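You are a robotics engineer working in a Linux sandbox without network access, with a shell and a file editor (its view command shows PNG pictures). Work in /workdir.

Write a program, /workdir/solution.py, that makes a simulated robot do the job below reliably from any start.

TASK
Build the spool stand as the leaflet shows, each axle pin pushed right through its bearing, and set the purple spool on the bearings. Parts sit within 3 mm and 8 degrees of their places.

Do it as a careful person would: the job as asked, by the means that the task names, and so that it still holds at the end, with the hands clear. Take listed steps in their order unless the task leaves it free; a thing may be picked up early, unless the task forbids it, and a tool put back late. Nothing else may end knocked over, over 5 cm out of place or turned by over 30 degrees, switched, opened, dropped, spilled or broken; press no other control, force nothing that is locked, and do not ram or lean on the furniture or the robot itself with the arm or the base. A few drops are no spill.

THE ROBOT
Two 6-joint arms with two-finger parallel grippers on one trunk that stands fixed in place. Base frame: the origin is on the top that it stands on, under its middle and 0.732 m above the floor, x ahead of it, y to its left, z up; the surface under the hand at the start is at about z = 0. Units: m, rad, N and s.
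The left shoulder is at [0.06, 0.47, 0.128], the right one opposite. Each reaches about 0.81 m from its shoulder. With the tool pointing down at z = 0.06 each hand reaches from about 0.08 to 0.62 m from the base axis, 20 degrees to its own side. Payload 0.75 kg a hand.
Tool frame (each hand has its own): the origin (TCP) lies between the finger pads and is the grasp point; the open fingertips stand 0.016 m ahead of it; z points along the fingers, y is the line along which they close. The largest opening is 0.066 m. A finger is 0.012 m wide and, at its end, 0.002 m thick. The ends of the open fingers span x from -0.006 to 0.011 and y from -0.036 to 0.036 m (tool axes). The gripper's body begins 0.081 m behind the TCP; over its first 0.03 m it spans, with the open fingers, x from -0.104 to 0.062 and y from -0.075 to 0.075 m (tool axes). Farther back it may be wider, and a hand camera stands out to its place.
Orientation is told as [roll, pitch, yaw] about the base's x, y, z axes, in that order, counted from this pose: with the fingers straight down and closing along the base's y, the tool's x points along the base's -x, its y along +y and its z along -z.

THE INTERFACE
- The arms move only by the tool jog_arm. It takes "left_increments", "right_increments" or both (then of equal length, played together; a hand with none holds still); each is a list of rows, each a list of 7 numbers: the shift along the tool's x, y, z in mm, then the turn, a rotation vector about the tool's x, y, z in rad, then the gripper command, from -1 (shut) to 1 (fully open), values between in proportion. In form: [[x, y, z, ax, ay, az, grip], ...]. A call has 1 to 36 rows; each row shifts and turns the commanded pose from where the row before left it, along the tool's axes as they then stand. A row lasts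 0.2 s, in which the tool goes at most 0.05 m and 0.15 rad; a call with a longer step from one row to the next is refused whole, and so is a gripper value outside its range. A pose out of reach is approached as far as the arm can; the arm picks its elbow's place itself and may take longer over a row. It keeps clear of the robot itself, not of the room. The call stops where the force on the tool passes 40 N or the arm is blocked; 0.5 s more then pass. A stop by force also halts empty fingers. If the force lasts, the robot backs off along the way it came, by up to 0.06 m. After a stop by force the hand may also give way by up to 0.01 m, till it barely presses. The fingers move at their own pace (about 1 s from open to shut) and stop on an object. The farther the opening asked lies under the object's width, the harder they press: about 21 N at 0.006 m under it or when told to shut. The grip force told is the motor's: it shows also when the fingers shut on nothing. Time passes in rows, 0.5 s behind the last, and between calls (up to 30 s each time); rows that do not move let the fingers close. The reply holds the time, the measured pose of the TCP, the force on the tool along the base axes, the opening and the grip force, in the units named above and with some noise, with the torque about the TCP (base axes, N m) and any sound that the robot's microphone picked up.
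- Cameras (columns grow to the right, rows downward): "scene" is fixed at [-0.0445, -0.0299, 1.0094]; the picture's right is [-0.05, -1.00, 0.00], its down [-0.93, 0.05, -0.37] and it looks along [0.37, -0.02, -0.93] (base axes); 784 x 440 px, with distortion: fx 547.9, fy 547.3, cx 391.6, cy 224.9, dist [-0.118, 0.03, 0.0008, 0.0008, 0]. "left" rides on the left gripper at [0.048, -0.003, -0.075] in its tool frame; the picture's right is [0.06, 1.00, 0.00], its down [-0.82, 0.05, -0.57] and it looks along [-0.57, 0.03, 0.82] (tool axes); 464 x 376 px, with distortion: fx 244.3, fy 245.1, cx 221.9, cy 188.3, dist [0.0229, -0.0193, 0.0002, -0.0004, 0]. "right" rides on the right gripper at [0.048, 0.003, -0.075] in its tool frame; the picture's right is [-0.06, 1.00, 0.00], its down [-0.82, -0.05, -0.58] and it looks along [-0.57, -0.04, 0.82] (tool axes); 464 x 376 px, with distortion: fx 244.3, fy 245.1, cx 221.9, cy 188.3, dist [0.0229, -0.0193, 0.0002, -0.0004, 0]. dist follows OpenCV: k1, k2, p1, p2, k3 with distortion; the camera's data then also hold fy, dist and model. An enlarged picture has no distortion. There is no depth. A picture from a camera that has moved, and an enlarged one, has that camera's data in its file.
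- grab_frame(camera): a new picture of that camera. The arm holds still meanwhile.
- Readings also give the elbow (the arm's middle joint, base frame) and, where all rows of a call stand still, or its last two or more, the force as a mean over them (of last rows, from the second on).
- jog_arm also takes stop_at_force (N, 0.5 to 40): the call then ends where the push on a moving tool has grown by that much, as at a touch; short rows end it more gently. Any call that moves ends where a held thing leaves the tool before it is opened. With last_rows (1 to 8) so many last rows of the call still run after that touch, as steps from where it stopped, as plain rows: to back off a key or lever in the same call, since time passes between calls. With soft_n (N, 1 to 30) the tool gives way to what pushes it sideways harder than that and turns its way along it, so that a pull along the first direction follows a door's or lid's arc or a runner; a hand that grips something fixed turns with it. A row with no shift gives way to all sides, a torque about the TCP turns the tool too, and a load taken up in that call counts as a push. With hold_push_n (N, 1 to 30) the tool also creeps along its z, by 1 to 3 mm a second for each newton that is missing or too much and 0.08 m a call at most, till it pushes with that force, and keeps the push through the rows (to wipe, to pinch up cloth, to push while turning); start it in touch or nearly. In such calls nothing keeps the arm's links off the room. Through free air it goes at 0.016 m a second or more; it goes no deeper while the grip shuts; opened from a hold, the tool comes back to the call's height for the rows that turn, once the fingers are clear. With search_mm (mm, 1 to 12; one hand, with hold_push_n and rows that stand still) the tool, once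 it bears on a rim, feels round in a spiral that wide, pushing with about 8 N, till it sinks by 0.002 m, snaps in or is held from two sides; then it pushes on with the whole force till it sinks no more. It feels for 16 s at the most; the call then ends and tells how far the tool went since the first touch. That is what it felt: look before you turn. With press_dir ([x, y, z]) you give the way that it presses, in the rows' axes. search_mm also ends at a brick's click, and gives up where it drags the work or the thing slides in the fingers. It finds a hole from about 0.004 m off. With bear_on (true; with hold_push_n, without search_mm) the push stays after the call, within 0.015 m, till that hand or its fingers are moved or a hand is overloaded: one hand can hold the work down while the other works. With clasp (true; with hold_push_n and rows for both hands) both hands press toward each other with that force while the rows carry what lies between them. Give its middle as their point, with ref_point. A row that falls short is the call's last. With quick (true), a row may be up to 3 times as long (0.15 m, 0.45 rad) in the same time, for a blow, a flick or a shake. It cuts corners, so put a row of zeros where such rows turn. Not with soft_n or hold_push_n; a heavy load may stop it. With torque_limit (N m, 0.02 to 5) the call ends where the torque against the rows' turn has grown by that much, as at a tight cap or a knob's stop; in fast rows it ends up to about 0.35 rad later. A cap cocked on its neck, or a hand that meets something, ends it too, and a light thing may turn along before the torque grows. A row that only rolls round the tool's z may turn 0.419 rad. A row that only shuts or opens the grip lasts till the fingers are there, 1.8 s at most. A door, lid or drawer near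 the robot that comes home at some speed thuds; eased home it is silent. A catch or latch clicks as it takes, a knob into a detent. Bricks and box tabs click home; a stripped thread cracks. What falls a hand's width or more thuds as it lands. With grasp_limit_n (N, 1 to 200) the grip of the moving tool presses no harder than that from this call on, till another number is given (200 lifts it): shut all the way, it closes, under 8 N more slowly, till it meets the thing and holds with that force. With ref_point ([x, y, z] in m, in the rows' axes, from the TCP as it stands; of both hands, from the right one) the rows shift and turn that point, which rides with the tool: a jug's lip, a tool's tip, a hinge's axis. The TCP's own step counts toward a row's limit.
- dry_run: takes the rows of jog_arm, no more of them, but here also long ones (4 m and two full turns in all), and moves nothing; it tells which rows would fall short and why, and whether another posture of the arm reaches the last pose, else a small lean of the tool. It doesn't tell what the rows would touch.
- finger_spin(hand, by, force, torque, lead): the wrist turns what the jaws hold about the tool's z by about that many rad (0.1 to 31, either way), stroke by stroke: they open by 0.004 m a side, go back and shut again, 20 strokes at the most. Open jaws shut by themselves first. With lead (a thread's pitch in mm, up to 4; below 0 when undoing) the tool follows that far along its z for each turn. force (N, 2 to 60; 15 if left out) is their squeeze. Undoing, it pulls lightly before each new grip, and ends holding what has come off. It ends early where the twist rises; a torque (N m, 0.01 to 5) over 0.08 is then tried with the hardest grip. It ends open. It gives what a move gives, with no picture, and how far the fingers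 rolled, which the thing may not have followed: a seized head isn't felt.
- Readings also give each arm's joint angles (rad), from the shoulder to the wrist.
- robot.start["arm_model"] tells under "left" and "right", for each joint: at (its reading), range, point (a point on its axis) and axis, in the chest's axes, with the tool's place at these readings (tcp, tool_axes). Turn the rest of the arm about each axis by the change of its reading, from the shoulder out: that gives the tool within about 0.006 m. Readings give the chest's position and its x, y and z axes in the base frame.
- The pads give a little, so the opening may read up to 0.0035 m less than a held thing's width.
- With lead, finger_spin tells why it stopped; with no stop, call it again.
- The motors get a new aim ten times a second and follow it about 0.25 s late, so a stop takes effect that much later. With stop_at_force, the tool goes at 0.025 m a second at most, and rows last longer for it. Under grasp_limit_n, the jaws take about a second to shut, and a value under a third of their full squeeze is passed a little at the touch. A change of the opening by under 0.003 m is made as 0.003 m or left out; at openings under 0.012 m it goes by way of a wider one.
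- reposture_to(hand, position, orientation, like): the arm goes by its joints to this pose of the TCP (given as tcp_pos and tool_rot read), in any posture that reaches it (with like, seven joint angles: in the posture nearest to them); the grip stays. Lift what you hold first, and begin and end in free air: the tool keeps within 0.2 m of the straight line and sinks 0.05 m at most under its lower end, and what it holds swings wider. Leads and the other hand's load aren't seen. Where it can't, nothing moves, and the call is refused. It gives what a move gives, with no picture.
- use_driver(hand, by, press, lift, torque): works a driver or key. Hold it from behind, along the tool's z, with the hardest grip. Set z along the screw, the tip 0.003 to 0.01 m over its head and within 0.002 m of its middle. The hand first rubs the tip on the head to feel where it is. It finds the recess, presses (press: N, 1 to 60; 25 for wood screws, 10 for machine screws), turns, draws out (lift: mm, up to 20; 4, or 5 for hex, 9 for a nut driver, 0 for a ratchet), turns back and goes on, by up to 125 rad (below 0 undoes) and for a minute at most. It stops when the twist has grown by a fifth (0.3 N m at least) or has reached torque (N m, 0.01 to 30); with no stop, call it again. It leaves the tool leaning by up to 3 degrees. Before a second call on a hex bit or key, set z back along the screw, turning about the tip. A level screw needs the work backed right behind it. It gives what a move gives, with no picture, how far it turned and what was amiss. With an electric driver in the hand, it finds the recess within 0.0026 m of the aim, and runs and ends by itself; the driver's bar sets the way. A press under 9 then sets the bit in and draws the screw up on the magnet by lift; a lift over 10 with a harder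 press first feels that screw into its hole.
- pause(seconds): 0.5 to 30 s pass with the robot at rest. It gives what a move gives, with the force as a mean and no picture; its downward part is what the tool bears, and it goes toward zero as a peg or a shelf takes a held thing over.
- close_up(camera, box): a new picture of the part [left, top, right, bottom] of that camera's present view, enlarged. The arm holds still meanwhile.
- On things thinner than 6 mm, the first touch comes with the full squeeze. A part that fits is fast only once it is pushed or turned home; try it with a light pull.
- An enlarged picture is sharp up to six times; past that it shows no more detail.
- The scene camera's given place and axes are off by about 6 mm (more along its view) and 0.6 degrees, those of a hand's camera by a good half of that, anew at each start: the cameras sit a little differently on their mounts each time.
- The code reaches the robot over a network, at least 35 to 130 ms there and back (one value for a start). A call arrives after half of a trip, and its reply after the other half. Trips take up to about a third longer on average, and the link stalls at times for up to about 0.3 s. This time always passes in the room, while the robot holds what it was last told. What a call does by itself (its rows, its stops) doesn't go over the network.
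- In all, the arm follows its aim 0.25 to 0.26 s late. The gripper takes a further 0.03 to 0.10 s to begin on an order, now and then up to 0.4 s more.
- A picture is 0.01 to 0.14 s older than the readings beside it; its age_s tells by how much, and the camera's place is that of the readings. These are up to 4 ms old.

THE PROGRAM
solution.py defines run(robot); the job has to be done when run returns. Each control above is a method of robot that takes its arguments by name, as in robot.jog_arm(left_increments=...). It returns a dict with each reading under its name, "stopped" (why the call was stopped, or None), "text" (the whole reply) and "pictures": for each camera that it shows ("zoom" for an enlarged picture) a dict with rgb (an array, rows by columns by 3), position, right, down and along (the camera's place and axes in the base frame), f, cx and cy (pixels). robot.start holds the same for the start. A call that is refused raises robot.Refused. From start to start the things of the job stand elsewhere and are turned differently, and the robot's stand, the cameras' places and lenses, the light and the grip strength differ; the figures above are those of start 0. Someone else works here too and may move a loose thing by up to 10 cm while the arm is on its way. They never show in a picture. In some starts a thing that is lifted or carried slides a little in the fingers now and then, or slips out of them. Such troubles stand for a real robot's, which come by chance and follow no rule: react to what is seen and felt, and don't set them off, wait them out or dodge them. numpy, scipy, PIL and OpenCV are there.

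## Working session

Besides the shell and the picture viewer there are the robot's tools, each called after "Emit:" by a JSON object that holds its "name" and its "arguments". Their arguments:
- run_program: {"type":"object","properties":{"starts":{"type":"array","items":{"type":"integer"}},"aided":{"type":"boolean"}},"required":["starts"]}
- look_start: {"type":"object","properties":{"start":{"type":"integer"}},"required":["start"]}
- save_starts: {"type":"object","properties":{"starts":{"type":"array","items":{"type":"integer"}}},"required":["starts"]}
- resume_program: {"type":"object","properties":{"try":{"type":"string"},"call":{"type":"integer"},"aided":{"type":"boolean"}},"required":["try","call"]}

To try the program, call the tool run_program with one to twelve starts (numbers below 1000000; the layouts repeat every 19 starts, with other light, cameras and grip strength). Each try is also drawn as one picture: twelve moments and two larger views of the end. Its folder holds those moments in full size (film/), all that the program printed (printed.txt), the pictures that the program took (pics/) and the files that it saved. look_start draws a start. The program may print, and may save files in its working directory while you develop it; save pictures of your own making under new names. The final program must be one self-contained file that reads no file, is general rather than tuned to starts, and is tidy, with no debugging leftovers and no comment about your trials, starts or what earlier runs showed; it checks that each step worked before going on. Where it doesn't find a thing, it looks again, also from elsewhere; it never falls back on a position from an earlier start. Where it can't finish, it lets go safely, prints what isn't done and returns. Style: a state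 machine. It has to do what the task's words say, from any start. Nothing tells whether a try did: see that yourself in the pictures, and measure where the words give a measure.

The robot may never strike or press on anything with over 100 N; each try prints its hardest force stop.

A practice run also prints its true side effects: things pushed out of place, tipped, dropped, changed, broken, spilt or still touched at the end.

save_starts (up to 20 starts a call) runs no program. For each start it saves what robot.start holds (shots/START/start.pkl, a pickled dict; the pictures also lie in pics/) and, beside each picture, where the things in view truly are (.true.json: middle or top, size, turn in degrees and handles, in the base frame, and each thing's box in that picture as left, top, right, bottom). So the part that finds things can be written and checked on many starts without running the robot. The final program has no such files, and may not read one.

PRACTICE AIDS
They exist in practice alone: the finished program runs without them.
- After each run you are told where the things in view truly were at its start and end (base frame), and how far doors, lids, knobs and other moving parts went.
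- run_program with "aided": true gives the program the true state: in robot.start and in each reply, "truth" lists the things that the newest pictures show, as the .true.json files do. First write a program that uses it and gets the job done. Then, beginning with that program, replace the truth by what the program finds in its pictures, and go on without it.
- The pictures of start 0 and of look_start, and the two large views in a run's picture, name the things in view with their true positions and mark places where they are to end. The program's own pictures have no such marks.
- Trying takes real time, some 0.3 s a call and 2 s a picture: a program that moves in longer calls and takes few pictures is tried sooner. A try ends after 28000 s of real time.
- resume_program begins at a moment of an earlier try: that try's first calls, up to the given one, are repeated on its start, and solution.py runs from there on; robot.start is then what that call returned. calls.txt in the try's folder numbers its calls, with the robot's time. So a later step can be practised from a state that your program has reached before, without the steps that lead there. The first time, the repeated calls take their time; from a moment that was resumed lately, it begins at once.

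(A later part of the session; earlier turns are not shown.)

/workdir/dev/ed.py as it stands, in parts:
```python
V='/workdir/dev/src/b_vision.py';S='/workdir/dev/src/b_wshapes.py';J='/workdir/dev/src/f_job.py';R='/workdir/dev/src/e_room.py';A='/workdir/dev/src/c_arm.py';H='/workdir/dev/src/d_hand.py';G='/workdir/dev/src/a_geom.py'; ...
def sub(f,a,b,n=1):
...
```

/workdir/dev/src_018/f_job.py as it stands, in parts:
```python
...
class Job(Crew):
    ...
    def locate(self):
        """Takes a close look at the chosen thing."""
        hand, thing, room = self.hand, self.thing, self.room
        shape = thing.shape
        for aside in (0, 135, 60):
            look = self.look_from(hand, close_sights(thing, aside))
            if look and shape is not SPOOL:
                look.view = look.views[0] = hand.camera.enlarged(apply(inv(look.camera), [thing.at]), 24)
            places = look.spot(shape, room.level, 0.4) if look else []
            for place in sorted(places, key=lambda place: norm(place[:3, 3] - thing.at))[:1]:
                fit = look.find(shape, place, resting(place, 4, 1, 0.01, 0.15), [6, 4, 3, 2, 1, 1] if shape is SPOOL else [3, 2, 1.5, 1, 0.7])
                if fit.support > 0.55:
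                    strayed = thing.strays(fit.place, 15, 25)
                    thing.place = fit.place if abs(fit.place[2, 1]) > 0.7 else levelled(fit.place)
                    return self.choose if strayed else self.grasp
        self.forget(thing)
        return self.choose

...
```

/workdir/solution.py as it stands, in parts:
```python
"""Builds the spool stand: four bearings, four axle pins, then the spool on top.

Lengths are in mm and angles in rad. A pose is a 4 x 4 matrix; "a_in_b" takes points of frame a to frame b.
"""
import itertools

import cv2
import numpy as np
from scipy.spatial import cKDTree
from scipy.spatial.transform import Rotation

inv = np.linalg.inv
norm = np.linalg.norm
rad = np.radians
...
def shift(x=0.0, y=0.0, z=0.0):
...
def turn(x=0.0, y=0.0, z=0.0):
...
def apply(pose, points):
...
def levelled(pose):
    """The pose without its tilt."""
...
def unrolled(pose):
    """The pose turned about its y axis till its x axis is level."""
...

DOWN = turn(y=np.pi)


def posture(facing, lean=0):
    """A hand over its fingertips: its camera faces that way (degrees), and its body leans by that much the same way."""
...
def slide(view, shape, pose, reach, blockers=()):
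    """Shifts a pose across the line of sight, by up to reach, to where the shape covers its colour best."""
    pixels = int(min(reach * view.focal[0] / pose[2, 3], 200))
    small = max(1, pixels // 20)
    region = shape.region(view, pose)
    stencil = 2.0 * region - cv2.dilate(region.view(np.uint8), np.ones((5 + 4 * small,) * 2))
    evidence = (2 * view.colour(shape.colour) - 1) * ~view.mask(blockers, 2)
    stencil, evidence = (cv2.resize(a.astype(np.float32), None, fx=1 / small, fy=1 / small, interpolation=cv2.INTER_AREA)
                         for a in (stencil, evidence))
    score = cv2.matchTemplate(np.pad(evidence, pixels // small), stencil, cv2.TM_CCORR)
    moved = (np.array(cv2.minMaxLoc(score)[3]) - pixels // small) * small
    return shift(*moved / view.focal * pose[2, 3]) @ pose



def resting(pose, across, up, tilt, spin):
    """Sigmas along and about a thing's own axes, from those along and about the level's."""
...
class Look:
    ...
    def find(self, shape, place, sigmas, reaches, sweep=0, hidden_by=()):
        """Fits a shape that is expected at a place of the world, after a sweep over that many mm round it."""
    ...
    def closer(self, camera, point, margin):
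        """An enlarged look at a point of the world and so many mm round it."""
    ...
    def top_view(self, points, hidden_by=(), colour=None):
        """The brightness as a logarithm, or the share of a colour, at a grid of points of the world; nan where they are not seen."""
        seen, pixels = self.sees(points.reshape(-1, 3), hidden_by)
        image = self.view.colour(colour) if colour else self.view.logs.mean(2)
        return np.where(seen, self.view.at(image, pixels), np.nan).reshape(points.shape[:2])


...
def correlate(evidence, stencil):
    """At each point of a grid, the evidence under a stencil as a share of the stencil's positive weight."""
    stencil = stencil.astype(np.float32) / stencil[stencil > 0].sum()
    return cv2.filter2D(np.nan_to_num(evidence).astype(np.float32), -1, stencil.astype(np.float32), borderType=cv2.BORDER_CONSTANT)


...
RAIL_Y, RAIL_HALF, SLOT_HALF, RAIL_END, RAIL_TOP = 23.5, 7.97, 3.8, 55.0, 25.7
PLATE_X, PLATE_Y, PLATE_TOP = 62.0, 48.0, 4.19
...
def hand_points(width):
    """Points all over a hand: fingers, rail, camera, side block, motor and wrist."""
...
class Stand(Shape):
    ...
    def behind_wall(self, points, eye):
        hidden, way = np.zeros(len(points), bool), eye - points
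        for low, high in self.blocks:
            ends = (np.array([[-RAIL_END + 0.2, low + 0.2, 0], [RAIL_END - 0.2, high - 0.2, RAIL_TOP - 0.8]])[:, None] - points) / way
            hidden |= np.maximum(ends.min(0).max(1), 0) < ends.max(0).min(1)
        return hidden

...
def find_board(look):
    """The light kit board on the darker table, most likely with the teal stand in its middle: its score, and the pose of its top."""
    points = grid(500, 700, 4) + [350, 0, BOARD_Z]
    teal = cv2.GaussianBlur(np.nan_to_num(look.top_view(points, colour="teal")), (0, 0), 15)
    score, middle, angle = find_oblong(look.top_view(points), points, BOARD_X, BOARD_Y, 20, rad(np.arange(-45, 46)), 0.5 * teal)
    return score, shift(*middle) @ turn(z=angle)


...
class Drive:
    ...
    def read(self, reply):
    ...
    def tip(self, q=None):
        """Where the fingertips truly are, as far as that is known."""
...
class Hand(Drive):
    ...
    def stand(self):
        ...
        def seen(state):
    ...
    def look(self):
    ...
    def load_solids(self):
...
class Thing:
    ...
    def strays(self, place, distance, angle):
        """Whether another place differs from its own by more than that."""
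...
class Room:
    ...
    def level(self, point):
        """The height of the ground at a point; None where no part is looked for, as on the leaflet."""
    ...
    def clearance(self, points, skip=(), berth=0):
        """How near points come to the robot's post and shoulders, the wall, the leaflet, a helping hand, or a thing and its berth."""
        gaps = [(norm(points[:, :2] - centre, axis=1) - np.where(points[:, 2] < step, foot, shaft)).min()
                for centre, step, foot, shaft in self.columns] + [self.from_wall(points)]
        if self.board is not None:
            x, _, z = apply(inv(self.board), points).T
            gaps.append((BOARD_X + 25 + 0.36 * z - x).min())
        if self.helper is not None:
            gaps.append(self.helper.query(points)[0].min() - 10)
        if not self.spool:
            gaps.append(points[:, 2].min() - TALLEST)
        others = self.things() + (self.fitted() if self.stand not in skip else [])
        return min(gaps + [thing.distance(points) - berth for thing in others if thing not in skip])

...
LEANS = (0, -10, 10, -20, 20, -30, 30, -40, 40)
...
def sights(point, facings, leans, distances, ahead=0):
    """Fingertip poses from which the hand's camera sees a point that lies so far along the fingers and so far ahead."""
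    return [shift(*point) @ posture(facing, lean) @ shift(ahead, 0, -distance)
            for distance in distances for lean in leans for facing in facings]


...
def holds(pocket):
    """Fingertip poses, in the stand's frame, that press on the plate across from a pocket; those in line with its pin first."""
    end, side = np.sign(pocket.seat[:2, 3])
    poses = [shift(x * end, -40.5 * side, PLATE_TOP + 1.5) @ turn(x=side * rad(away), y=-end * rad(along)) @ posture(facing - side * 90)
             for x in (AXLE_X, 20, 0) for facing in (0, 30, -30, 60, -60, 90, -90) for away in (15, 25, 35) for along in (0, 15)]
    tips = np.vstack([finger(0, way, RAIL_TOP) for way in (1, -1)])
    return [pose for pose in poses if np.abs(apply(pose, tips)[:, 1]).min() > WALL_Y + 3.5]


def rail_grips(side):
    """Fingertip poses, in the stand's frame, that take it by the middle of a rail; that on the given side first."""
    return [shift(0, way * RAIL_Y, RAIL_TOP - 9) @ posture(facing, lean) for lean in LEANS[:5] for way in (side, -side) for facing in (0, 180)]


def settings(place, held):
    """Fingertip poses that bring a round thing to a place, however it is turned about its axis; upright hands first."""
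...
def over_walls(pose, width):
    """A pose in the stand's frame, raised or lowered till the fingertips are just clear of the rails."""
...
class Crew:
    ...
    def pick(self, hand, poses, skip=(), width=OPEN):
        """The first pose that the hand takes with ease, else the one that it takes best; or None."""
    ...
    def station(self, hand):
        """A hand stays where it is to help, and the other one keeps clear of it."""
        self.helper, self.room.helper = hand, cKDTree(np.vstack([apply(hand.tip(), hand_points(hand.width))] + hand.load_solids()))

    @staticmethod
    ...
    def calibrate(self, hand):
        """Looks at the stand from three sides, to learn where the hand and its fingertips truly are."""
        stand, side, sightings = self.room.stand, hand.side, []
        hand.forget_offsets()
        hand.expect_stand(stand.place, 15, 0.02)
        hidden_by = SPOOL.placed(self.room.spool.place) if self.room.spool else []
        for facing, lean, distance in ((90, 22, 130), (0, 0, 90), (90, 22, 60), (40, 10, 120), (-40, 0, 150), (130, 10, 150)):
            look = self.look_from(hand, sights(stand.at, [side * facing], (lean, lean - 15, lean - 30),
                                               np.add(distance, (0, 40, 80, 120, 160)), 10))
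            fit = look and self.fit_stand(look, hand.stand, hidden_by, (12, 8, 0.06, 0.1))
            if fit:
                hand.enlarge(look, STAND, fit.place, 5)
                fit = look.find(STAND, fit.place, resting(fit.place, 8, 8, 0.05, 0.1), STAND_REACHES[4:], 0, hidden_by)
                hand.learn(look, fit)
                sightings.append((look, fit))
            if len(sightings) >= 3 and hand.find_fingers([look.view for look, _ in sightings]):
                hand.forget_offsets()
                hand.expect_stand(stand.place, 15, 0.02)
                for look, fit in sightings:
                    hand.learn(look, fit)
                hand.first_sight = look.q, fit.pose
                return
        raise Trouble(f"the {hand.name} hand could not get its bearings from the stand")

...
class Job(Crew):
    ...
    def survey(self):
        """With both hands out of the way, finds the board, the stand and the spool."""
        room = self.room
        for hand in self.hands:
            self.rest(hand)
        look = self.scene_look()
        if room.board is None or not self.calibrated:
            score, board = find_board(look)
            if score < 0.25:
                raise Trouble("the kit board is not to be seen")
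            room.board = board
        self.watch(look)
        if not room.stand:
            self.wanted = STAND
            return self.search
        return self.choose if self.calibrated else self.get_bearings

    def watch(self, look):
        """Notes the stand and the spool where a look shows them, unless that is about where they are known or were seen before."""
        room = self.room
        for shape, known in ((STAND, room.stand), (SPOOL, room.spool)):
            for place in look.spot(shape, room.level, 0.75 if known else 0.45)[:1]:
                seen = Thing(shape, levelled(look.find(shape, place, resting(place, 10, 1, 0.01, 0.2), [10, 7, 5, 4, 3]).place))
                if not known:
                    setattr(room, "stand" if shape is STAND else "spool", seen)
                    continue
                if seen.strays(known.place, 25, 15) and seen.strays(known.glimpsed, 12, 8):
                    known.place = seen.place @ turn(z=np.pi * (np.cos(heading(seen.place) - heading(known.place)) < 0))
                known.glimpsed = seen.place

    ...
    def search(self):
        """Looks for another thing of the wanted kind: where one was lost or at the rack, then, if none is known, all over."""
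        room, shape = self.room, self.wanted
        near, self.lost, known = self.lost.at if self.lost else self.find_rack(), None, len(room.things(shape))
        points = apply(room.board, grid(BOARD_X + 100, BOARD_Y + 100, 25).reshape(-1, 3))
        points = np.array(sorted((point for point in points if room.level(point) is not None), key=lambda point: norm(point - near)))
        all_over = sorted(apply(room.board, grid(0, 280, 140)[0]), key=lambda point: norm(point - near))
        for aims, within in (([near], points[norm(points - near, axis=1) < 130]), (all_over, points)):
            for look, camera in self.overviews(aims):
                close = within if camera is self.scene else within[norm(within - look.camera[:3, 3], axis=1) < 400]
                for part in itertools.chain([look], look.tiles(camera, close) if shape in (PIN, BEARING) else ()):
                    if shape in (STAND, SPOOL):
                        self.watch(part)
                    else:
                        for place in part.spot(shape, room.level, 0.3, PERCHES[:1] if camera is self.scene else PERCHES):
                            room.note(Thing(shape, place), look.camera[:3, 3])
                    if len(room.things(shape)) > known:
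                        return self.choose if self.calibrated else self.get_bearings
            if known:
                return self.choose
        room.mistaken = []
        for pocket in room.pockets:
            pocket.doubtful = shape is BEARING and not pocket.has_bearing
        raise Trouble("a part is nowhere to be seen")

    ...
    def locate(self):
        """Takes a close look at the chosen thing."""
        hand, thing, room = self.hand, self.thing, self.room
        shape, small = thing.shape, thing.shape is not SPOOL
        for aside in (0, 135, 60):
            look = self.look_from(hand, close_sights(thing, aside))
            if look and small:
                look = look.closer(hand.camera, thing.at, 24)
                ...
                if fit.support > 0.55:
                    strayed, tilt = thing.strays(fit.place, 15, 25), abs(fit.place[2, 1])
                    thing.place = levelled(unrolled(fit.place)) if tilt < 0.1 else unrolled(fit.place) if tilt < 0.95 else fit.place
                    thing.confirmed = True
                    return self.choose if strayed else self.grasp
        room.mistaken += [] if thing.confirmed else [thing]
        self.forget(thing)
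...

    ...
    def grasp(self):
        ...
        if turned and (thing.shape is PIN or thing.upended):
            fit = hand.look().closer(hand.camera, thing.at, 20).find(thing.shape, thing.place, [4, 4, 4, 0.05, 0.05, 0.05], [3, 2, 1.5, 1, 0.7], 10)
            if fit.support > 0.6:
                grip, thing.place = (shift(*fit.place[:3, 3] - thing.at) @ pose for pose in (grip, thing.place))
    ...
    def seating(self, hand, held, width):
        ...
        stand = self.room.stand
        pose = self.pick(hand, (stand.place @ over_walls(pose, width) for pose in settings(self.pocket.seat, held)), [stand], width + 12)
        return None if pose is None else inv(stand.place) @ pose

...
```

```bash
cd /workdir; export OMP_NUM_THREADS=1; cat > /tmp/e.py <<'E'
import sys;sys.path.insert(0,'/workdir/dev')
from ed import *
sub(V,'"""The brightness as a logarithm, or the share of a colour, at a grid of points of the world; nan where they are not seen."""','"""The log brightness, or the share of a colour, at a grid of points of the world; nan where they are not seen."""')
sub(V,'''    stencil = stencil.astype(np.float32) / stencil[stencil > 0].sum()
    return cv2.filter2D(np.nan_to_num(evidence).astype(np.float32), -1, stencil.astype(np.float32), borderType=cv2.BORDER_CONSTANT)''','''    stencil = (stencil / stencil[stencil > 0].sum()).astype(np.float32)
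    return cv2.filter2D(np.nan_to_num(evidence).astype(np.float32), -1, stencil, borderType=cv2.BORDER_CONSTANT)''')
sub(V,'''pose[2, 3]) @ pose



def resting''','''pose[2, 3]) @ pose


def resting''')
sub(S,'''            ends = (np.array([[-RAIL_END + 0.2, low + 0.2, 0], [RAIL_END - 0.2, high - 0.2, RAIL_TOP - 0.8]])[:, None] - points) / way
''','''            corners = np.array([[-RAIL_END + 0.2, low + 0.2, 0], [RAIL_END - 0.2, high - 0.2, RAIL_TOP - 0.8]])
            ends = (corners[:, None] - points) / way
''')
sub(S,'"""The light kit board on the darker table, most likely with the teal stand in its middle: its score, and the pose of its top."""','"""The light kit board on the darker table, likely with the teal stand in its middle: its score, and its top\'s pose."""')
sub(R,'''"""How near points come to the robot's post and shoulders, the wall, the leaflet, a helping hand, or a thing and its berth."""''','''"""How near points come to the robot, the wall, the leaflet, a helping hand, or a thing and its berth."""''')
sub(J,'''    poses = [shift(x * end, -40.5 * side, PLATE_TOP + 1.5) @ turn(x=side * rad(away), y=-end * rad(along)) @ posture(facing - side * 90)
''','''    poses = [shift(x * end, -40.5 * side, PLATE_TOP + 1.5) @ turn(x=side * rad(away), y=-end * rad(along))
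             @ posture(facing - side * 90)
''')
sub(J,'''posture(facing, lean) for lean in LEANS[:5] for way in (side, -side) for facing in (0, 180)]''','''posture(facing, lean)
            for lean in LEANS[:5] for way in (side, -side) for facing in (0, 180)]''')
sub(J,'''        self.helper, self.room.helper = hand, cKDTree(np.vstack([apply(hand.tip(), hand_points(hand.width))] + hand.load_solids()))
''','''        self.helper = hand
        self.room.helper = cKDTree(np.vstack([apply(hand.tip(), hand_points(hand.width))] + hand.load_solids()))
''')
sub(J,'"""Notes the stand and the spool where a look shows them, unless that is about where they are known or were seen before."""','"""Notes where a look shows the stand and the spool, unless they were known or seen about there before."""')
sub(J,'''        points = np.array(sorted((point for point in points if room.level(point) is not None), key=lambda point: norm(point - near)))
''','''        points = np.array([point for point in points[np.argsort(norm(points - near, axis=1))] if room.level(point) is not None])
''')
sub(J,'''                    strayed, tilt = thing.strays(fit.place, 15, 25), abs(fit.place[2, 1])
                    thing.place = levelled(unrolled(fit.place)) if tilt < 0.1 else unrolled(fit.place) if tilt < 0.95 else fit.place
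                    thing.confirmed = True
''','''                    strayed = thing.strays(fit.place, 15, 25)
                    thing.place, thing.confirmed = squared(fit.place), True
''')
sub(G,'''DOWN = turn(y=np.pi)
''','''def squared(pose):
    """The pose of a round thing without its roll, and without its tilt if its axis is nearly level."""
    tilt = abs(pose[2, 1])
    return levelled(unrolled(pose)) if tilt < 0.1 else unrolled(pose) if tilt < 0.95 else pose


DOWN = turn(y=np.pi)
''')
sub(J,'''            fit = hand.look().closer(hand.camera, thing.at, 20).find(thing.shape, thing.place, [4, 4, 4, 0.05, 0.05, 0.05], [3, 2, 1.5, 1, 0.7], 10)
''','''            look = hand.look().closer(hand.camera, thing.at, 20)
            fit = look.find(thing.shape, thing.place, [4, 4, 4, 0.05, 0.05, 0.05], [3, 2, 1.5, 1, 0.7], 10)
''')
sub(J,'''        pose = self.pick(hand, (stand.place @ over_walls(pose, width) for pose in settings(self.pocket.seat, held)), [stand], width + 12)
''','''        poses = (stand.place @ over_walls(pose, width) for pose in settings(self.pocket.seat, held))
        pose = self.pick(hand, poses, [stand], width + 12)
''')
sub(G,'''"""Builds the spool stand: four bearings, four axle pins, then the spool on top.

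''','''"""Builds the spool stand: four bearings, four axle pins, then the spool on top.

Things are found by their colour and then measured by fitting their shapes to the edges in the pictures.
Job is the state machine. From "choose" it runs one of these chains, and from any trouble it goes to "recover":

    at first      survey, get_bearings
    to take       search, assign, locate, grasp, and then park_spool, relay or one of the next three
    a bearing     seat_bearing, check_bearing
    a pin         hold_stand, insert_pin, check_pin, press_pin
    the spool     watch_stand, set_spool, check_spool
    the stand     check_stand, slide_stand (after the pins, whose pushes shift it)

''')
for f,a,b in ((J,'get_bearings','orient'),(G,'get_bearings','orient'),(D,'get_bearings','orient')): sub(f,a,b,0)
sub(J,'could not get its bearings from the stand','could not find its own place from the stand')
import re
for f in (G,V,S,A,H,R,J):
    s=open(f).read().strip('\n');open(f,'w').write(('' if f==G else '\n\n')+s+'\n')
E
python /tmp/e.py; cat dev/src/*.py > solution.py; python dev/lint.py solution.py; head -20 solution.py; grep -n "^# " solution.py
```

```text
unused []
local parts {'eye'}
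2083 lines; >130: []
>120: 46
blank runs []
"""Builds the spool stand: four bearings, four axle pins, then the spool on top.

Things are found by their colour and then measured by fitting their shapes to the edges in the pictures.
Job is the state machine. From "choose" it runs one of these chains, and from any trouble it goes to "recover":

    at first      survey, orient
    to take       search, assign, locate, grasp, and then park_spool, relay or one of the next three
    a bearing     seat_bearing, check_bearing
    a pin         hold_stand, insert_pin, check_pin, press_pin
    the spool     watch_stand, set_spool, check_spool
    the stand     check_stand, slide_stand (after the pins, whose pushes shift it)

Lengths are in mm and angles in rad. A pose is a 4 x 4 matrix; "a_in_b" takes points of frame a to frame b.
"""
import functools
import itertools

import cv2
import numpy as np
from scipy.spatial import cKDTree
28:# ---------------------------------------------------------------- geometry
128:# ---------------------------------------------------------------- pictures
488:# ---------------------------------------------------------------- the things
580:# A pin's origin is where its shaft leaves the head, and the shaft runs along +y.
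606:# The origin of a bearing and of the spool is its middle, and its axis is y.
718:# ---------------------------------------------------------------- arms
946:# ---------------------------------------------------------------- hands and their cameras
1043:# ---------------------------------------------------------------- what is known of the room
1153:# ---------------------------------------------------------------- ways to look at things and to hold them
1245:# ---------------------------------------------------------------- moving and looking
1463:# ---------------------------------------------------------------- the job
```

```bash
cd /workdir && cat dev/src/*.py > /tmp/final.py && cmp /tmp/final.py solution.py && python dev/lint.py solution.py; wc -l solution.py; ls; ls dev
```

```text
unused []
local parts {'eye'}
2083 lines; >130: []
>120: 46
blank runs []
2082 solution.py
__pycache__
dev
pics
runs
shots
solution.py
start0
an_cal.py
an_cal2.py
an_db.py
an_k.py
basefit.py
calls.py
ck.py
core.py
dbg.py
ed.py
fit0.py
fitfing.py
inj.py
kin.py
layouts.py
ld.py
lib0.py
lint.py
mk.sh
mont.py
odd.py
ov.py
p_com.py
p_fing.py
p_k.py
p_t1.py
p_t2.py
p_t3.py
p_t4.py
pc.py
pins.sh
reach.py
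rec.py
res.sh
rolls.py
shapefit.py
src
src_018
src_023
src_026
src_030
src_035
src_040
src_old
sum.sh
t_board.py
t_drift.py
t_fing.py
t_first.py
t_free.py
t_plan.py
t_plan2.py
t_push.py
t_scene.py
t_seat.py
t_spool.py
t_watch.py
tr.sh
viz.py
```

```bash
cd /workdir && cat dev/src/f_job.py
```

```text
# ---------------------------------------------------------------- ways to look at things and to hold them

PIN_GRIPS = [shift(0, y, z) @ posture(-90, lean) for lean, y, z in ((20, -9.5, -3), (0, -9.5, -3), (-15, -11, -1.5))]
PIN_START = SHAFT_LENGTH + 3
PIN_TRIES = ((0, 0), (0, 1.2), (0, -1.2), (-1, 0), (1, 0))
BEARING_TRIES = (0, 0, 0.9, -0.9, 0)
PIN_HOVER = shift(0, -PIN_START - 9, 2)
LEANS = (0, -10, 10, -20, 20, -30, 30, -40, 40)
STAND_REACHES = [10, 7, 5, 3, 3, 2, 1.2, 1.0]
SPOOL_REACHES = [8, 5, 3, 2.5, 2, 1.5, 1, 1]
LOWEST_WAY = 55
PERCHES = (0, 8, 22)
EASES = (1, 0.6, 0.3, 0.01)
SPOOL_SLACK = (4, 3.8, 3.3)


def sights(point, facings, leans, distances, ahead=0):
    """Fingertip poses from which the hand's camera sees a point that lies so far along the fingers and so far ahead."""
    return [shift(*point) @ posture(facing, lean) @ shift(ahead, 0, -distance)
            for distance in distances for lean in leans for facing in facings]


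def close_sights(thing, aside=0):
    """Poses for a close look at a thing; with aside, from that many degrees farther round it and from farther off."""
    facing, leans, distance, ahead = {PIN: (-90, (20, 0, -20), 30, 0), BEARING: (90, (-10, 0, -25), 32, 20),
                                      SPOOL: (0, (20, 0, -20, -35), 100, 10)}[thing.shape]
    if thing.upended:
        leans = (0, 10, -20)
    facing += np.degrees(heading(thing.place)) + aside
    return [pose for sides in ((0, 180), (45, 225, 135, 315), (90, 270)) for pose in
            sights(thing.at, np.add(facing, sides), leans, np.add(distance + 30 * bool(aside), (0, 40)), ahead)]


def grips(thing):
    """Fingertip poses to take a thing by, the best first. What is upended is taken aslant, so that it can be turned over."""
    place = thing.place
    if thing.shape is PIN and thing.upended:
        poses = [place @ turn(y=rad(roll)) @ shift(0, -8, -2) @ posture(-90, -52) for roll in range(0, 360, 45)]
    elif thing.shape is PIN:
        poses = [place @ shift(0, -HEAD_LENGTH / 2, -2) @ posture(facing, lean) for lean in LEANS[:7] for facing in (-90, 90)]
    elif thing.upended:
        under = place @ turn(x=-np.copysign(np.pi / 2, place[2, 1])) @ shift(z=-1.6)
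        poses = [under @ posture(facing, lean) @ shift(x=np.clip(lean / 5, -4.5, 4.5))
                 for lean in (-48, 0, -10, 10) for facing in range(0, 360, 15)]
        poses = [pose for pose in poses if abs(pose[2, 1]) < 0.25]
    else:
        above = 38 if thing.shape is SPOOL else 3
        poses = [place @ posture(facing, lean) @ shift(z=-above) for lean in LEANS for facing in (0, 180)]
    return [pose for pose in poses if pose[2, 2] < -0.6]


def pinches(hole, gap):
    """Fingertip poses with one finger behind the head of a pin that stands out by a gap, and one behind the rail."""
    middle = hole @ shift(y=RAIL_HALF - (HEAD_LENGTH + gap) / 2)
    return [middle @ posture(facing, lean) @ shift(z=-3.2) for lean in LEANS[:7] for facing in (0, 180)]


def holds(pocket):
    """Fingertip poses, in the stand's frame, that press on the plate across from a pocket; those in line with its pin first."""
    end, side = np.sign(pocket.seat[:2, 3])
    poses = [shift(x * end, -40.5 * side, PLATE_TOP + 1.5) @ turn(x=side * rad(away), y=-end * rad(along))
             @ posture(facing - side * 90)
             for x in (AXLE_X, 20, 0) for facing in (0, 30, -30, 60, -60, 90, -90) for away in (15, 25, 35) for along in (0, 15)]
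    tips = np.vstack([finger(0, way, RAIL_TOP) for way in (1, -1)])
    return [pose for pose in poses if np.abs(apply(pose, tips)[:, 1]).min() > WALL_Y + 3.5]


def rail_grips(side):
    """Fingertip poses, in the stand's frame, that take it by the middle of a rail; that on the given side first."""
    return [shift(0, way * RAIL_Y, RAIL_TOP - 9) @ posture(facing, lean)
            for lean in LEANS[:5] for way in (side, -side) for facing in (0, 180)]


def settings(place, held):
    """Fingertip poses that bring a round thing to a place, however it is turned about its axis; upright hands first."""
    poses = [place @ turn(z=flip) @ turn(y=rad(angle)) @ inv(held) for angle in range(0, 360, 5) for flip in (0, np.pi)]
    return sorted((pose for pose in poses if pose[2, 2] < -0.6), key=lambda pose: pose[2, 2])


def layings(shape, held):
    """Fingertip poses that lay a pin on its side, or a bearing on its face, at the origin."""
    if shape is BEARING:
        return settings(BEARING.rests[-1], held)[::4]
    return [pose for rest in PIN.rests[:12:2] for pose in settings(rest, held)[:2]]


def over_walls(pose, width):
    """A pose in the stand's frame, raised or lowered till the fingertips are just clear of the rails."""
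    lowest = apply(pose, np.vstack([finger(width, side, 1) for side in (1, -1)]))[:, 2].min()
    return shift(z=RAIL_TOP + 3.3 - lowest) @ pose


# ---------------------------------------------------------------- moving and looking

class Crew:
    """Both hands and the scene camera at work in the room, one hand at a time."""

    def __init__(self, robot):
        self.hands = [Hand(robot, name) for name in ("left", "right")]
        self.scene, self.scene_error = Camera(robot, "scene"), np.eye(4)
        self.room = Room([hand.shoulder for hand in self.hands])
        self.margin, self.overview, self.helper = 30, None, None

    def nearest_first(self, point):
        return sorted(self.hands, key=lambda hand: norm(hand.shoulder - point))

    def other(self, hand):
        return self.hands[1 - self.hands.index(hand)]

    def ease(self, hand, pose, skip=(), width=OPEN):
        """How well a hand can take a pose: 1 with room and reach to spare, little where it was once stopped, 0 not at all."""
        points = hand_points(width)
        placed = apply(pose, points)
        room = min(self.room.clearance(placed, list(skip) + [hand.thing]), placed[points[:, 2] < -80, 2].min() - BOARD_Z)
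        q = hand.solve(pose, 0.1) if room > self.margin / 4 else None
        above = None if q is None else hand.body.inverse(raised(pose, LOWEST_WAY + 12), q)
        if not hand.chain.allows(above, 0.05) or self.elbow_room(hand, [q, above]) < 20:
            return 0.0
        if any(np.all(np.abs(gap(pose, other)) < [25, 25, 45, 0.15, 0.15, 0.3]) for other in hand.shunned):
            return EASES[-1]
        return min(ramp(room / self.margin, 0.2, 1), ramp(q[2], 0.45, 0.9), ramp(q[4], 0.05, 0.4), ramp(abs(q[5]), 3.3, 2.8))

    def elbow_room(self, hand, path):
        return self.room.from_wall([hand.elbow(q) for q in path]) - ARM_RADIUS

    def pick(self, hand, poses, skip=(), width=OPEN):
        """The first pose that the hand takes with ease, else the one that it takes best; or None."""
        best, most = None, 0.0
        for pose in poses:
            ease = self.ease(hand, pose, skip, width)
            if ease == 1:
                return pose
            if ease > most:
                best, most = pose, ease
        return best

    def need(self, hand, poses, skip=(), width=OPEN):
        pose = self.pick(hand, poses, skip, width)
        if pose is None:
            raise Trouble(f"the {hand.name} hand has no room or reach for its next step")
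        return pose

    def route(self, hand, q, target, width):
        """Up, across and down to a pose, as low as gives things a wide berth, if need be with some joints first; or None."""
        points = hand_points(width)
        load = np.vstack(hand.thing.shape.placed(hand.held)) if hand.thing else points

        def clear(pose):
            own, carried = apply(pose, points), apply(pose, load)
            return (min(own[:, 2].min() - PARTS_TOP, carried[:, 2].min() - FIXTURE_TOP) > self.margin
                    and self.room.clearance(np.vstack([own, carried]), [hand.thing], berth) > least)

        tight = min(self.margin / 5, self.room.clearance(apply(raised(hand.tip(q), 320), points)) - 1)
        rooms = ((self.margin, 15), (self.margin, 0), (tight, self.margin - tight))
        for (least, berth), first in itertools.product(rooms, ([], [0], [1, 2, 3, 4, 5])):
            for height in range(LOWEST_WAY, 320, 12):
                up, over = raised(hand.tip(q), height), raised(target, height)
                if clear(up) and clear(over):
                    rise, above = hand.line(q, up), hand.solve(over, 0.03)
                    if rise is None or above is None:
                        break
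                    via = np.where(np.isin(range(6), first), above, rise[-1])
                    across, down = hand.swing(rise[-1], via)[1:] + hand.swing(via, above)[1:], hand.line(above, target)
                    if (down and all(clear(hand.tip(between)) for between in across)
                            and self.elbow_room(hand, rise + across + down) > min(least, self.elbow_room(hand, [q]) - 1)):
                        return rise + across + across[-1:] + down
        return None

    def travel(self, hand, target, opening=None):
        """Takes a hand to a pose, once the other one is out of the way or stationed to help."""
        if not self.helper:
            self.rest(self.other(hand))
        self.move(hand, target, opening)

    def move(self, hand, target, opening):
        width = max(hand.width, opening or 0)
        path = self.route(hand, hand.q, target, width)
        if path is None:
            back = self.route(hand, hand.q, self.resting_pose(hand), width)
            onward = back and self.route(hand, back[-1], target, width)
            path = onward and back + onward
        if not path:
            hand.shunned.append(target)
            raise Trouble(f"no clear way for the {hand.name} hand")
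        hand.follow(path, opening)

    def station(self, hand):
        """A hand stays where it is to help, and the other one keeps clear of it."""
        self.helper = hand
        self.room.helper = cKDTree(np.vstack([apply(hand.tip(), hand_points(hand.width))] + hand.load_solids()))

    @staticmethod
    def resting_pose(hand):
        return shift(*hand.shoulder) @ shift(220, 0, 110) @ DOWN

    def rest(self, hand):
        if not hand.synced or norm(gap(hand.tip(), self.resting_pose(hand))[:3]) > 40:
            self.move(hand, self.resting_pose(hand), None if hand.thing else OPEN)

    def scene_look(self):
        return Look(self.scene.picture(), inv(self.scene_error) @ self.scene.first.pose)

    def look_from(self, hand, poses):
        """A look from the best of some poses, or None where none will do."""
        pose = self.pick(hand, poses)
        if pose is None:
            return None
        self.travel(hand, pose, OPEN)
        return hand.look()

    def overviews(self, aims):
        """Looks and their cameras: by the scene camera, then by the hands' at each of some points from two sides."""
        for hand in self.hands:
            self.rest(hand)
        yield self.scene_look(), self.scene
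        for aim, facing in itertools.product(aims, (90, 0)):
            hand = self.nearest_first(aim)[0]
            facings = np.degrees(heading(self.room.board)) + hand.side * (facing + np.array([0, 180, -25, 25]))
            look = self.look_from(hand, sights(aim, facings, (-10, 5, -25), (110, 160, 210), 80))
            if look:
                yield look, hand.camera

    def find_rack(self):
        """The middle of the long dark rack on the board, which is where the bearings are kept."""
        room, points = self.room, apply(self.room.board, grid(BOARD_X - 8, BOARD_Y - 8, 4))
        for hand in self.hands:
            self.rest(hand)
        hidden_by = [solid for thing in room.things() for solid in thing.shape.placed(thing.place)]
        return find_oblong(-self.scene_look().top_view(points, hidden_by), points, RACK_X, RACK_Y, 10)[1]

    def fit_stand(self, look, expected, hidden_by, sigmas):
        """Fits the stand where it is expected, or else wherever the picture shows it."""
        def places():
            yield expected
            for place in look.spot(STAND, self.room.level):
                yield place @ turn(z=np.pi * (np.cos(heading(place) - heading(expected)) < 0))

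        for place in places():
            heads = [apply(place @ pocket.hole, HEAD) for pocket in self.room.pockets if pocket.has_pin]
            fit = look.find(STAND, place, resting(place, *sigmas), STAND_REACHES, 3 * sigmas[0], list(hidden_by) + heads)
            if fit.count > 50 and fit.support > 0.72 - 0.17 * ramp(fit.count, 80, 200):
                return fit
        return None

    def see_stand(self, hand, look, hidden_by=()):
        """The stand's place as this hand sees it now."""
        far = max(1, norm(look.camera[:3, 3] - self.room.stand.at) / 150)
        fit = self.fit_stand(look, self.room.stand.place, hidden_by, (8, 2 * far, 0.015 * far, 0.08))
        if fit is None:
            raise Trouble("the stand is not to be seen where it was")
        hand.expect_stand(fit.place, 5, 0.05)
        hand.learn(look, fit)
        self.room.stand.place = hand.stand
        return fit.place

    def calibrate(self, hand):
        """Looks at the stand from three sides, to learn where the hand and its fingertips truly are."""
        stand, side, sightings = self.room.stand, hand.side, []
        hand.forget_offsets()
        hand.expect_stand(stand.place, 15, 0.02)
        hidden_by = SPOOL.placed(self.room.spool.place) if self.room.spool else []
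        for facing, lean, distance in ((90, 22, 130), (0, 0, 90), (90, 22, 60), (40, 10, 120), (-40, 0, 150), (130, 10, 150)):
            look = self.look_from(hand, sights(stand.at, [side * facing], (lean, lean - 15, lean - 30),
                                               np.add(distance, (0, 40, 80, 120, 160)), 10))
            fit = look and self.fit_stand(look, hand.stand, hidden_by, (12, 8, 0.06, 0.1))
            if fit:
                hand.enlarge(look, STAND, fit.place, 5)
                fit = look.find(STAND, fit.place, resting(fit.place, 8, 8, 0.05, 0.1), STAND_REACHES[4:], 0, hidden_by)
                hand.learn(look, fit)
                sightings.append((look, fit))
            if len(sightings) >= 3 and hand.find_fingers([look.view for look, _ in sightings]):
                hand.forget_offsets()
                hand.expect_stand(stand.place, 15, 0.02)
                for look, fit in sightings:
                    hand.learn(look, fit)
                hand.first_sight = look.q, fit.pose
                return
        raise Trouble(f"the {hand.name} hand could not find its own place from the stand")

    def find_cradle(self, hand):
        """The place between the chocks, where the spool cannot roll; None where they do not show."""
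        room, points = self.room, apply(self.room.board, grid(BOARD_X - 8, BOARD_Y - 8, 2) + [0, 0, CHOCK_TOP / 2])
        self.rest(hand)
        hidden_by = STAND.placed(room.stand.place) + (hand.load_solids() or SPOOL.placed(room.spool.place))
        scene, dark = self.scene_look(), np.full(points.shape[:2], np.nan)
        for back in (0, 80, -60):
< truncated lines 289-638 >
....doubtful = shows_seated_bearing(look, stand, pocket.seat), False
        if pocket.has_bearing:
            self.lost = None
        return self.choose

    def relay(self):
        """Lays the held thing on the bare board, where and how it can be taken well for fitting."""
        hand, shape = self.hand, self.hand.thing.shape
        self.goal = self.relay
        for least, point, pose in itertools.product(EASES, self.free_places(26)[:30], layings(shape, hand.held)):
            pose = shift(*point) @ pose
            if self.ease(hand, pose, width=36) >= least and (
                    shape is BEARING or self.ease(self.fitter, unrolled(pose @ hand.held) @ self.pin_grip, width=32) >= least):
                self.put_down(hand, pose)
                return self.choose
        raise Trouble("no free place to lay the part down")

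    def see_pin_and_stand(self, hand):
        """Measures the held pin and the stand in one look; returns the pose of the pin's hole."""
        look = hand.look()
        hand.enlarge(look, PIN, hand.tip() @ hand.held, 8)
        if not self.see_held(hand, look, [1, 3, 2, 0.08, 0.03, 0.02], [3, 2, 1, 1], STAND.placed(self.room.stand.place)[1:]):
            raise Trouble("the pin is not in the fingers as it was taken")
        return self.see_stand(hand, look, hand.load_solids()) @ self.pocket.hole

    def hold_stand(self):
        """The free hand presses the stand onto the board, so that the pin cannot push it along."""
        hand, holder, room = self.hand, self.other(self.hand), self.room
        stand = room.stand.place
        waits = [stand @ self.pocket.hole @ shift(0, -back, up) @ PIN_HOVER @ inv(hand.held) for back, up in ((15, 15), (0, 10))]
        self.travel(hand, self.need(hand, waits, [room.stand], 24))
        self.station(hand)
        self.travel(holder, self.need(holder, [shift(z=45) @ stand @ self.hold], width=30), 30)
        seen = self.see_stand(holder, holder.look())
        if Thing(STAND, stand).strays(seen, 12, 8):
            self.dismiss_helper()
            return self.put_back
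        holder.go(shift(z=25) @ seen @ self.hold, opening=1)
        holder.settle(shift(z=25) @ seen @ self.hold, [2, 1, 2], axes=seen[:3, :3])
        holder.go(shift(z=0.5) @ seen @ self.hold, step=5, free=False)
        self.station(holder)
        if gap(holder.tip(), seen @ self.hold)[2] > -6:
            holder.bear_down(28)
        if abs(gap(holder.tip(), seen @ self.hold)[2]) > 3.5:
            raise Trouble("the fingertips do not stand on the stand's plate")
        return self.insert_pin

    def dismiss_helper(self):
        helper, self.helper, self.room.helper = self.helper, None, None
        if helper and not helper.thing:
            if helper.load:
                helper.bear_down(0)
            helper.go(shift(z=45) @ helper.tip(), step=8)
            self.rest(helper)

    def line_up(self, hole, depth, aside):
        """Brings the held pin's tip to a depth in its hole, that far off the axis; returns the hole and the tip's place in it."""
        hand, tip = self.hand, [0, SHAFT_LENGTH, 0]
        aim = hole @ shift(aside[0], depth - SHAFT_LENGTH, aside[1]) @ inv(hand.held)
        hand.go(aim, step=6 if depth < 0 else 1.5, free=depth < 0)
        hand.settle(aim, [0.6, 1.2, 0.6], apply(hand.held, tip), hole[:3, :3], 6 if depth < 0 else 2)
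        hole = self.see_pin_and_stand(hand)
        return hole, apply(inv(hole) @ hand.tip() @ hand.held, tip)

    def insert_pin(self):
        """Lines the held pin up with its hole and pushes it in."""
        hand, pocket, room = self.hand, self.pocket, self.room
        self.travel(hand, self.need(hand, [room.stand.place @ pocket.hole @ PIN_HOVER @ inv(hand.held)], [room.stand], 24))
        seen = self.see_pin_and_stand(hand)
        for aside in PIN_TRIES:
            for slack in (0.7, 0.9, 1.1):
                seen, tip = self.line_up(seen, -2.5, aside)
                if norm(tip[::2] - aside) < slack:
                    break
            seen, tip = self.line_up(seen, 3.5, aside)
            if tip[1] > 2:
                break
        else:
            self.line_up(seen, -4, (0, 0))
            raise Trouble("the pin does not find its hole")
        pin, held = hand.thing, hand.held
        push = hand.line(hand.q, seen @ shift(y=3) @ inv(held), 2)
        if push is None:
            raise Trouble("the hole is out of reach")
        hand.take(None, None)
        pocket.has_pin = True
        hand.follow(push, free=False)
        seen = self.see_stand(hand, hand.look(), PIN.placed(hand.tip() @ held)) @ pocket.hole
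        if (inv(seen) @ hand.tip() @ held)[1, 3] < -8:
            hand.go(hand.tip() @ held @ shift(y=-PIN_START) @ inv(held), step=3, free=False)
            hand.take(pin, held)
            pocket.has_pin = False
            raise Trouble("the pin does not go in")
        hand.follow([hand.q], free=False)
        self.let_go(hand, 26, 22)
        self.dismiss_helper()
        return self.check_pin

    def check_pin(self):
        """Measures the gap between the pin's head and the wall."""
        pocket, room = self.pocket, self.room
        hole = room.stand.place @ pocket.hole
        options = ((hand, self.pick(hand, pinches(hole, 2), [room.stand], 46)) for hand in self.nearest_first(hole[:3, 3]))
        hand, pinch = next((option for option in options if option[1] is not None), (self.hand, None))
        if pinch is None:
            raise Trouble("no hand can get at the pin")
        self.hand = hand
        self.travel(hand, shift(z=24) @ pinch, 46)
        look = hand.look()
        hole = self.see_stand(hand, look) @ pocket.hole
        hand.enlarge(look, PIN, hole @ shift(y=-4), 10)
        fit = max((look.find(PIN_HEAD, hole @ turn(y=rad(roll)), [1, 8, 1, 0.03, 0.2, 0.03], [3, 2, 1, 1], 18)
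                   for roll in (0, -15, 15)), key=lambda fit: fit.count)
        off = to_twist(inv(hole) @ fit.place)
        pocket.has_pin = fit.support > 0.6 and norm(off[:3:2]) < 3.5
        pocket.pin_gap = -off[1]
        if not pocket.has_pin:
            self.lost = Thing(PIN, hole)
            raise Trouble("the pin is not in its hole")
        pocket.touches += 1
        if pocket.pin_gap > 1.2:
            if pocket.touches > 6:
                raise Trouble("the pin does not go home")
            return self.press_pin
        pocket.pin_home = True
        return self.choose

    def press_pin(self):
        """Pinches the pin home between its head and the rail, so that the stand is not pushed along."""
        hand, pocket, room = self.hand, self.pocket, self.room
        hole, opening = room.stand.place @ pocket.hole, min(2 * RAIL_HALF + HEAD_LENGTH + pocket.pin_gap + 10, OPEN)
        pinch = self.need(hand, pinches(hole, pocket.pin_gap), [room.stand], opening)
        hand.go(shift(z=14) @ pinch, step=8, opening=opening)
        hand.go(pinch, step=5)
        hand.settle(pinch, [1.2, 1.5, 0.8], axes=hole[:3, :3])
        hand.grip(0)
        self.let_go(hand, 44, 22)
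        return self.check_pin

    def check_stand(self):
        """Measures how far the pushes have shifted the stand, by a look from where it was seen before them."""
        hand = self.hand = self.nearest_first(self.room.stand.at)[0]
        q, pose = hand.first_sight
        self.stand_checks -= 1
        self.travel(hand, self.need(hand, [hand.tip(q)]), OPEN)
        look = hand.look()
        hand.enlarge(look, STAND, self.room.stand.place, 5)
        seen = self.see_stand(hand, look)
        self.way_back = levelled(inv(seen) @ hand.tip(q) @ inv(hand.tip_in_camera) @ pose)
        self.way_back[2, 3] = 0
        off = max(norm((self.way_back @ pocket.seat - pocket.seat)[:3, 3]) for pocket in self.room.pockets)
        if self.stand_checks and 1.5 < off < 25:
            return self.slide_stand
        self.stand_checks = 0
        return self.choose

    def slide_stand(self):
        """Takes the stand by a rail and slides it back to its place."""
        hand, stand = self.hand, self.room.stand
        side = np.sign(apply(inv(stand.place), hand.shoulder)[1])
        grip = inv(stand.place) @ self.need(hand, [stand.place @ grip for grip in rail_grips(side)], [stand], 30)
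        self.travel(hand, shift(z=22) @ stand.place @ grip, 30)
        seen = self.see_stand(hand, hand.look())
        hand.go(seen @ grip, step=6)
        if not hand.settle(seen @ grip, [1, 1, 2]) and gap(hand.tip(), seen @ grip)[2] < -4:
            raise Trouble("the fingers did not get down beside the rail")
        hand.grip(0)
        grip = shift(x=(inv(seen) @ hand.tip() - grip)[0, 3]) @ grip
        hand.settle(seen @ self.way_back @ grip, [0.5, 0.5, 2])
        self.let_go(hand, 30, 22)
        return self.check_stand

    def watch_stand(self):
        """The spool hides the stand from the hand that carries it, so the other hand comes to watch from the side."""
        hand, watcher, room = self.hand, self.other(self.hand), self.room
        self.see_held_spool(hand, hand.look())
        seat = room.stand.place @ shift(z=SPOOL_Z)
        release = self.need(hand, settings(seat, hand.held), width=SPOOL_WIDTH)
        taken = cKDTree(np.vstack([apply(shift(z=z) @ release, hand_points(OPEN)) for z in (0, 55)] + SPOOL.placed(seat)))
        facings = np.degrees(heading(seat)) + np.array([45, -45, 135, -135, 30, -30, 150, -150, 60, -60, 120, -120])
        poses = [pose for pose in sights(seat[:3, 3] - [0, 0, 40], facings, (-25, -35, -15, -5), (130, 160, 190), 40)
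                 if (pose[:3, 3] - seat[:3, 3]) @ (watcher.shoulder - hand.shoulder) > 0
                 and SPOOL.shows_winding((inv(shift(z=30) @ seat) @ pose @ inv(watcher.tip_in_camera))[:3, 3])
                 and taken.query(apply(pose, hand_points(OPEN)))[0].min() > 40]
        self.spool_goal = inv(room.stand.place) @ release @ hand.held
        self.station(hand)
        self.travel(watcher, self.need(watcher, poses), OPEN)
        self.station(watcher)
        expected = Thing(STAND, room.stand.place)
        if expected.strays(self.see_stand(watcher, watcher.look()), 20, 10):
            self.dismiss_helper()
            return self.watch_stand
        return self.set_spool

    def spool_offset(self, spool):
        """The spool's place, as the watching hand sees it, and how far the foot of its flanges is from where it belongs."""
        watcher, look = self.helper, self.helper.look()
        fingers_there = [apply(self.hand.tip(), solid) for solid in hand_solids(self.hand.width)]
        watcher.enlarge(look, STAND, self.room.stand.place, 10)
        watcher.enlarge(look, SPOOL, spool, 10)
        fit = look.find(SPOOL, spool, [6, 6, 6, 0.03, 0.001, 0.03], SPOOL_REACHES, 15, fingers_there)
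        if fit.support < 0.55:
            raise Trouble("the spool is not to be seen over the stand")
        stand = self.see_stand(watcher, look, SPOOL.placed(fit.place) + fingers_there)
        spool = look.camera @ fit.pose
        return spool, apply(unrolled(inv(stand) @ spool), [0, 0, -SPOOL_RADIUS]) - [0, 0, SPOOL_Z - SPOOL_RADIUS]

    def set_spool(self):
        """Lowers the held spool onto the bearings, guided by the watching hand."""
        hand, room = self.hand, self.room

        def aim(height):
            return room.stand.place @ shift(z=height) @ self.spool_goal @ inv(hand.held)

        self.travel(hand, aim(30))
        for _ in range(8):
            spool, (x, y, z) = self.spool_offset(hand.tip() @ hand.held)
            hand.held = inv(hand.tip()) @ spool
            if np.all(np.abs([x, y, z]) < SPOOL_SLACK):
                room.spool.place = spool
                self.let_go(hand, OPEN, 55)
                return self.check_spool
            if abs(x) < 2.5 and abs(y) < 1.5 and z < 18:
                hand.go(aim(-1.5), step=6, free=False)
            else:
                hand.go(aim(13), step=12)
                foot = apply(inv(aim(0)), apply(room.stand.place, [0, 0, SPOOL_Z - SPOOL_RADIUS]))
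                hand.settle(aim(13), [1.5, 0.8, 2], foot, room.stand.place[:3, :3])
        raise Trouble("the spool does not get down to the bearings")

    def check_spool(self):
        self.room.spool.place, offset = self.spool_offset(self.room.spool.place)
        self.spool_seated = np.all(np.abs(offset) < SPOOL_SLACK)
        if not self.spool_seated:
            raise Trouble("the spool does not sit on the bearings")
        self.dismiss_helper()
        return self.choose

    def recover(self):
        """After a trouble: up and away, then another try with what is still held, or a fresh look at everything."""
        hand = self.hand
        if self.thing:
            self.thing.failures += 1
        if hand is None:
            return self.survey
        for each in self.hands:
            each.synced = False
        hand.grip(hand.opening)
        if hand.thing and hand.width < 3:
            self.lose(hand)
        if not hand.thing and hand.opening == 0:
            hand.grip(min(hand.width + 14, OPEN))
        if hand.tip()[2, 3] < TALLEST + 20:
            hand.go(shift(z=25) @ hand.tip(), step=10, free=False)
        self.dismiss_helper()
        if not hand.thing:
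            return self.survey
        self.rest(hand)
        self.overview = self.scene_look()
        self.watch(self.overview)
        return self.goal if hand.thing.failures % 2 else self.put_back

    def lose(self, hand):
        """Notes that the fingers are empty; a bearing may have dropped into a pocket."""
        thing = hand.thing
        thing.place = hand.tip() @ hand.held
        for pocket in self.room.pockets:
            near = norm((self.room.stand.place @ pocket.seat)[:3, 3] - thing.at) < 70
            pocket.doubtful |= thing.shape is BEARING and near and not pocket.has_bearing
        self.forget(thing)
        hand.take(None, None)

    def put_back(self):
        """Sets the held thing down where it was taken."""
        self.put_down(self.hand, self.taken_at)
        return self.survey

    def finish(self):
        """Sets down what is still held, takes the hands away and tells what is not done."""
        steps = [self.dismiss_helper] + [self.put_back for hand in self.hands if hand.thing]
        for step in steps + [functools.partial(self.rest, hand) for hand in self.hands]:
            try:
                step()
            except self.mishaps as trouble:
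                print(f"Trouble in clearing up: {trouble}")
        pockets = self.room.pockets
        counts = {"bearing(s)": sum(not pocket.has_bearing for pocket in pockets),
                  "pin(s)": sum(not pocket.pin_home for pocket in pockets), "spool": int(not self.spool_seated)}
        missing = ", ".join(f"{count} {name}" for name, count in counts.items() if count)
        print(f"Not done: {missing} not in place." if missing else "The stand is built and the spool is on it.")


def run(robot):
    job = Job(robot)
    job.run(job.survey)
```

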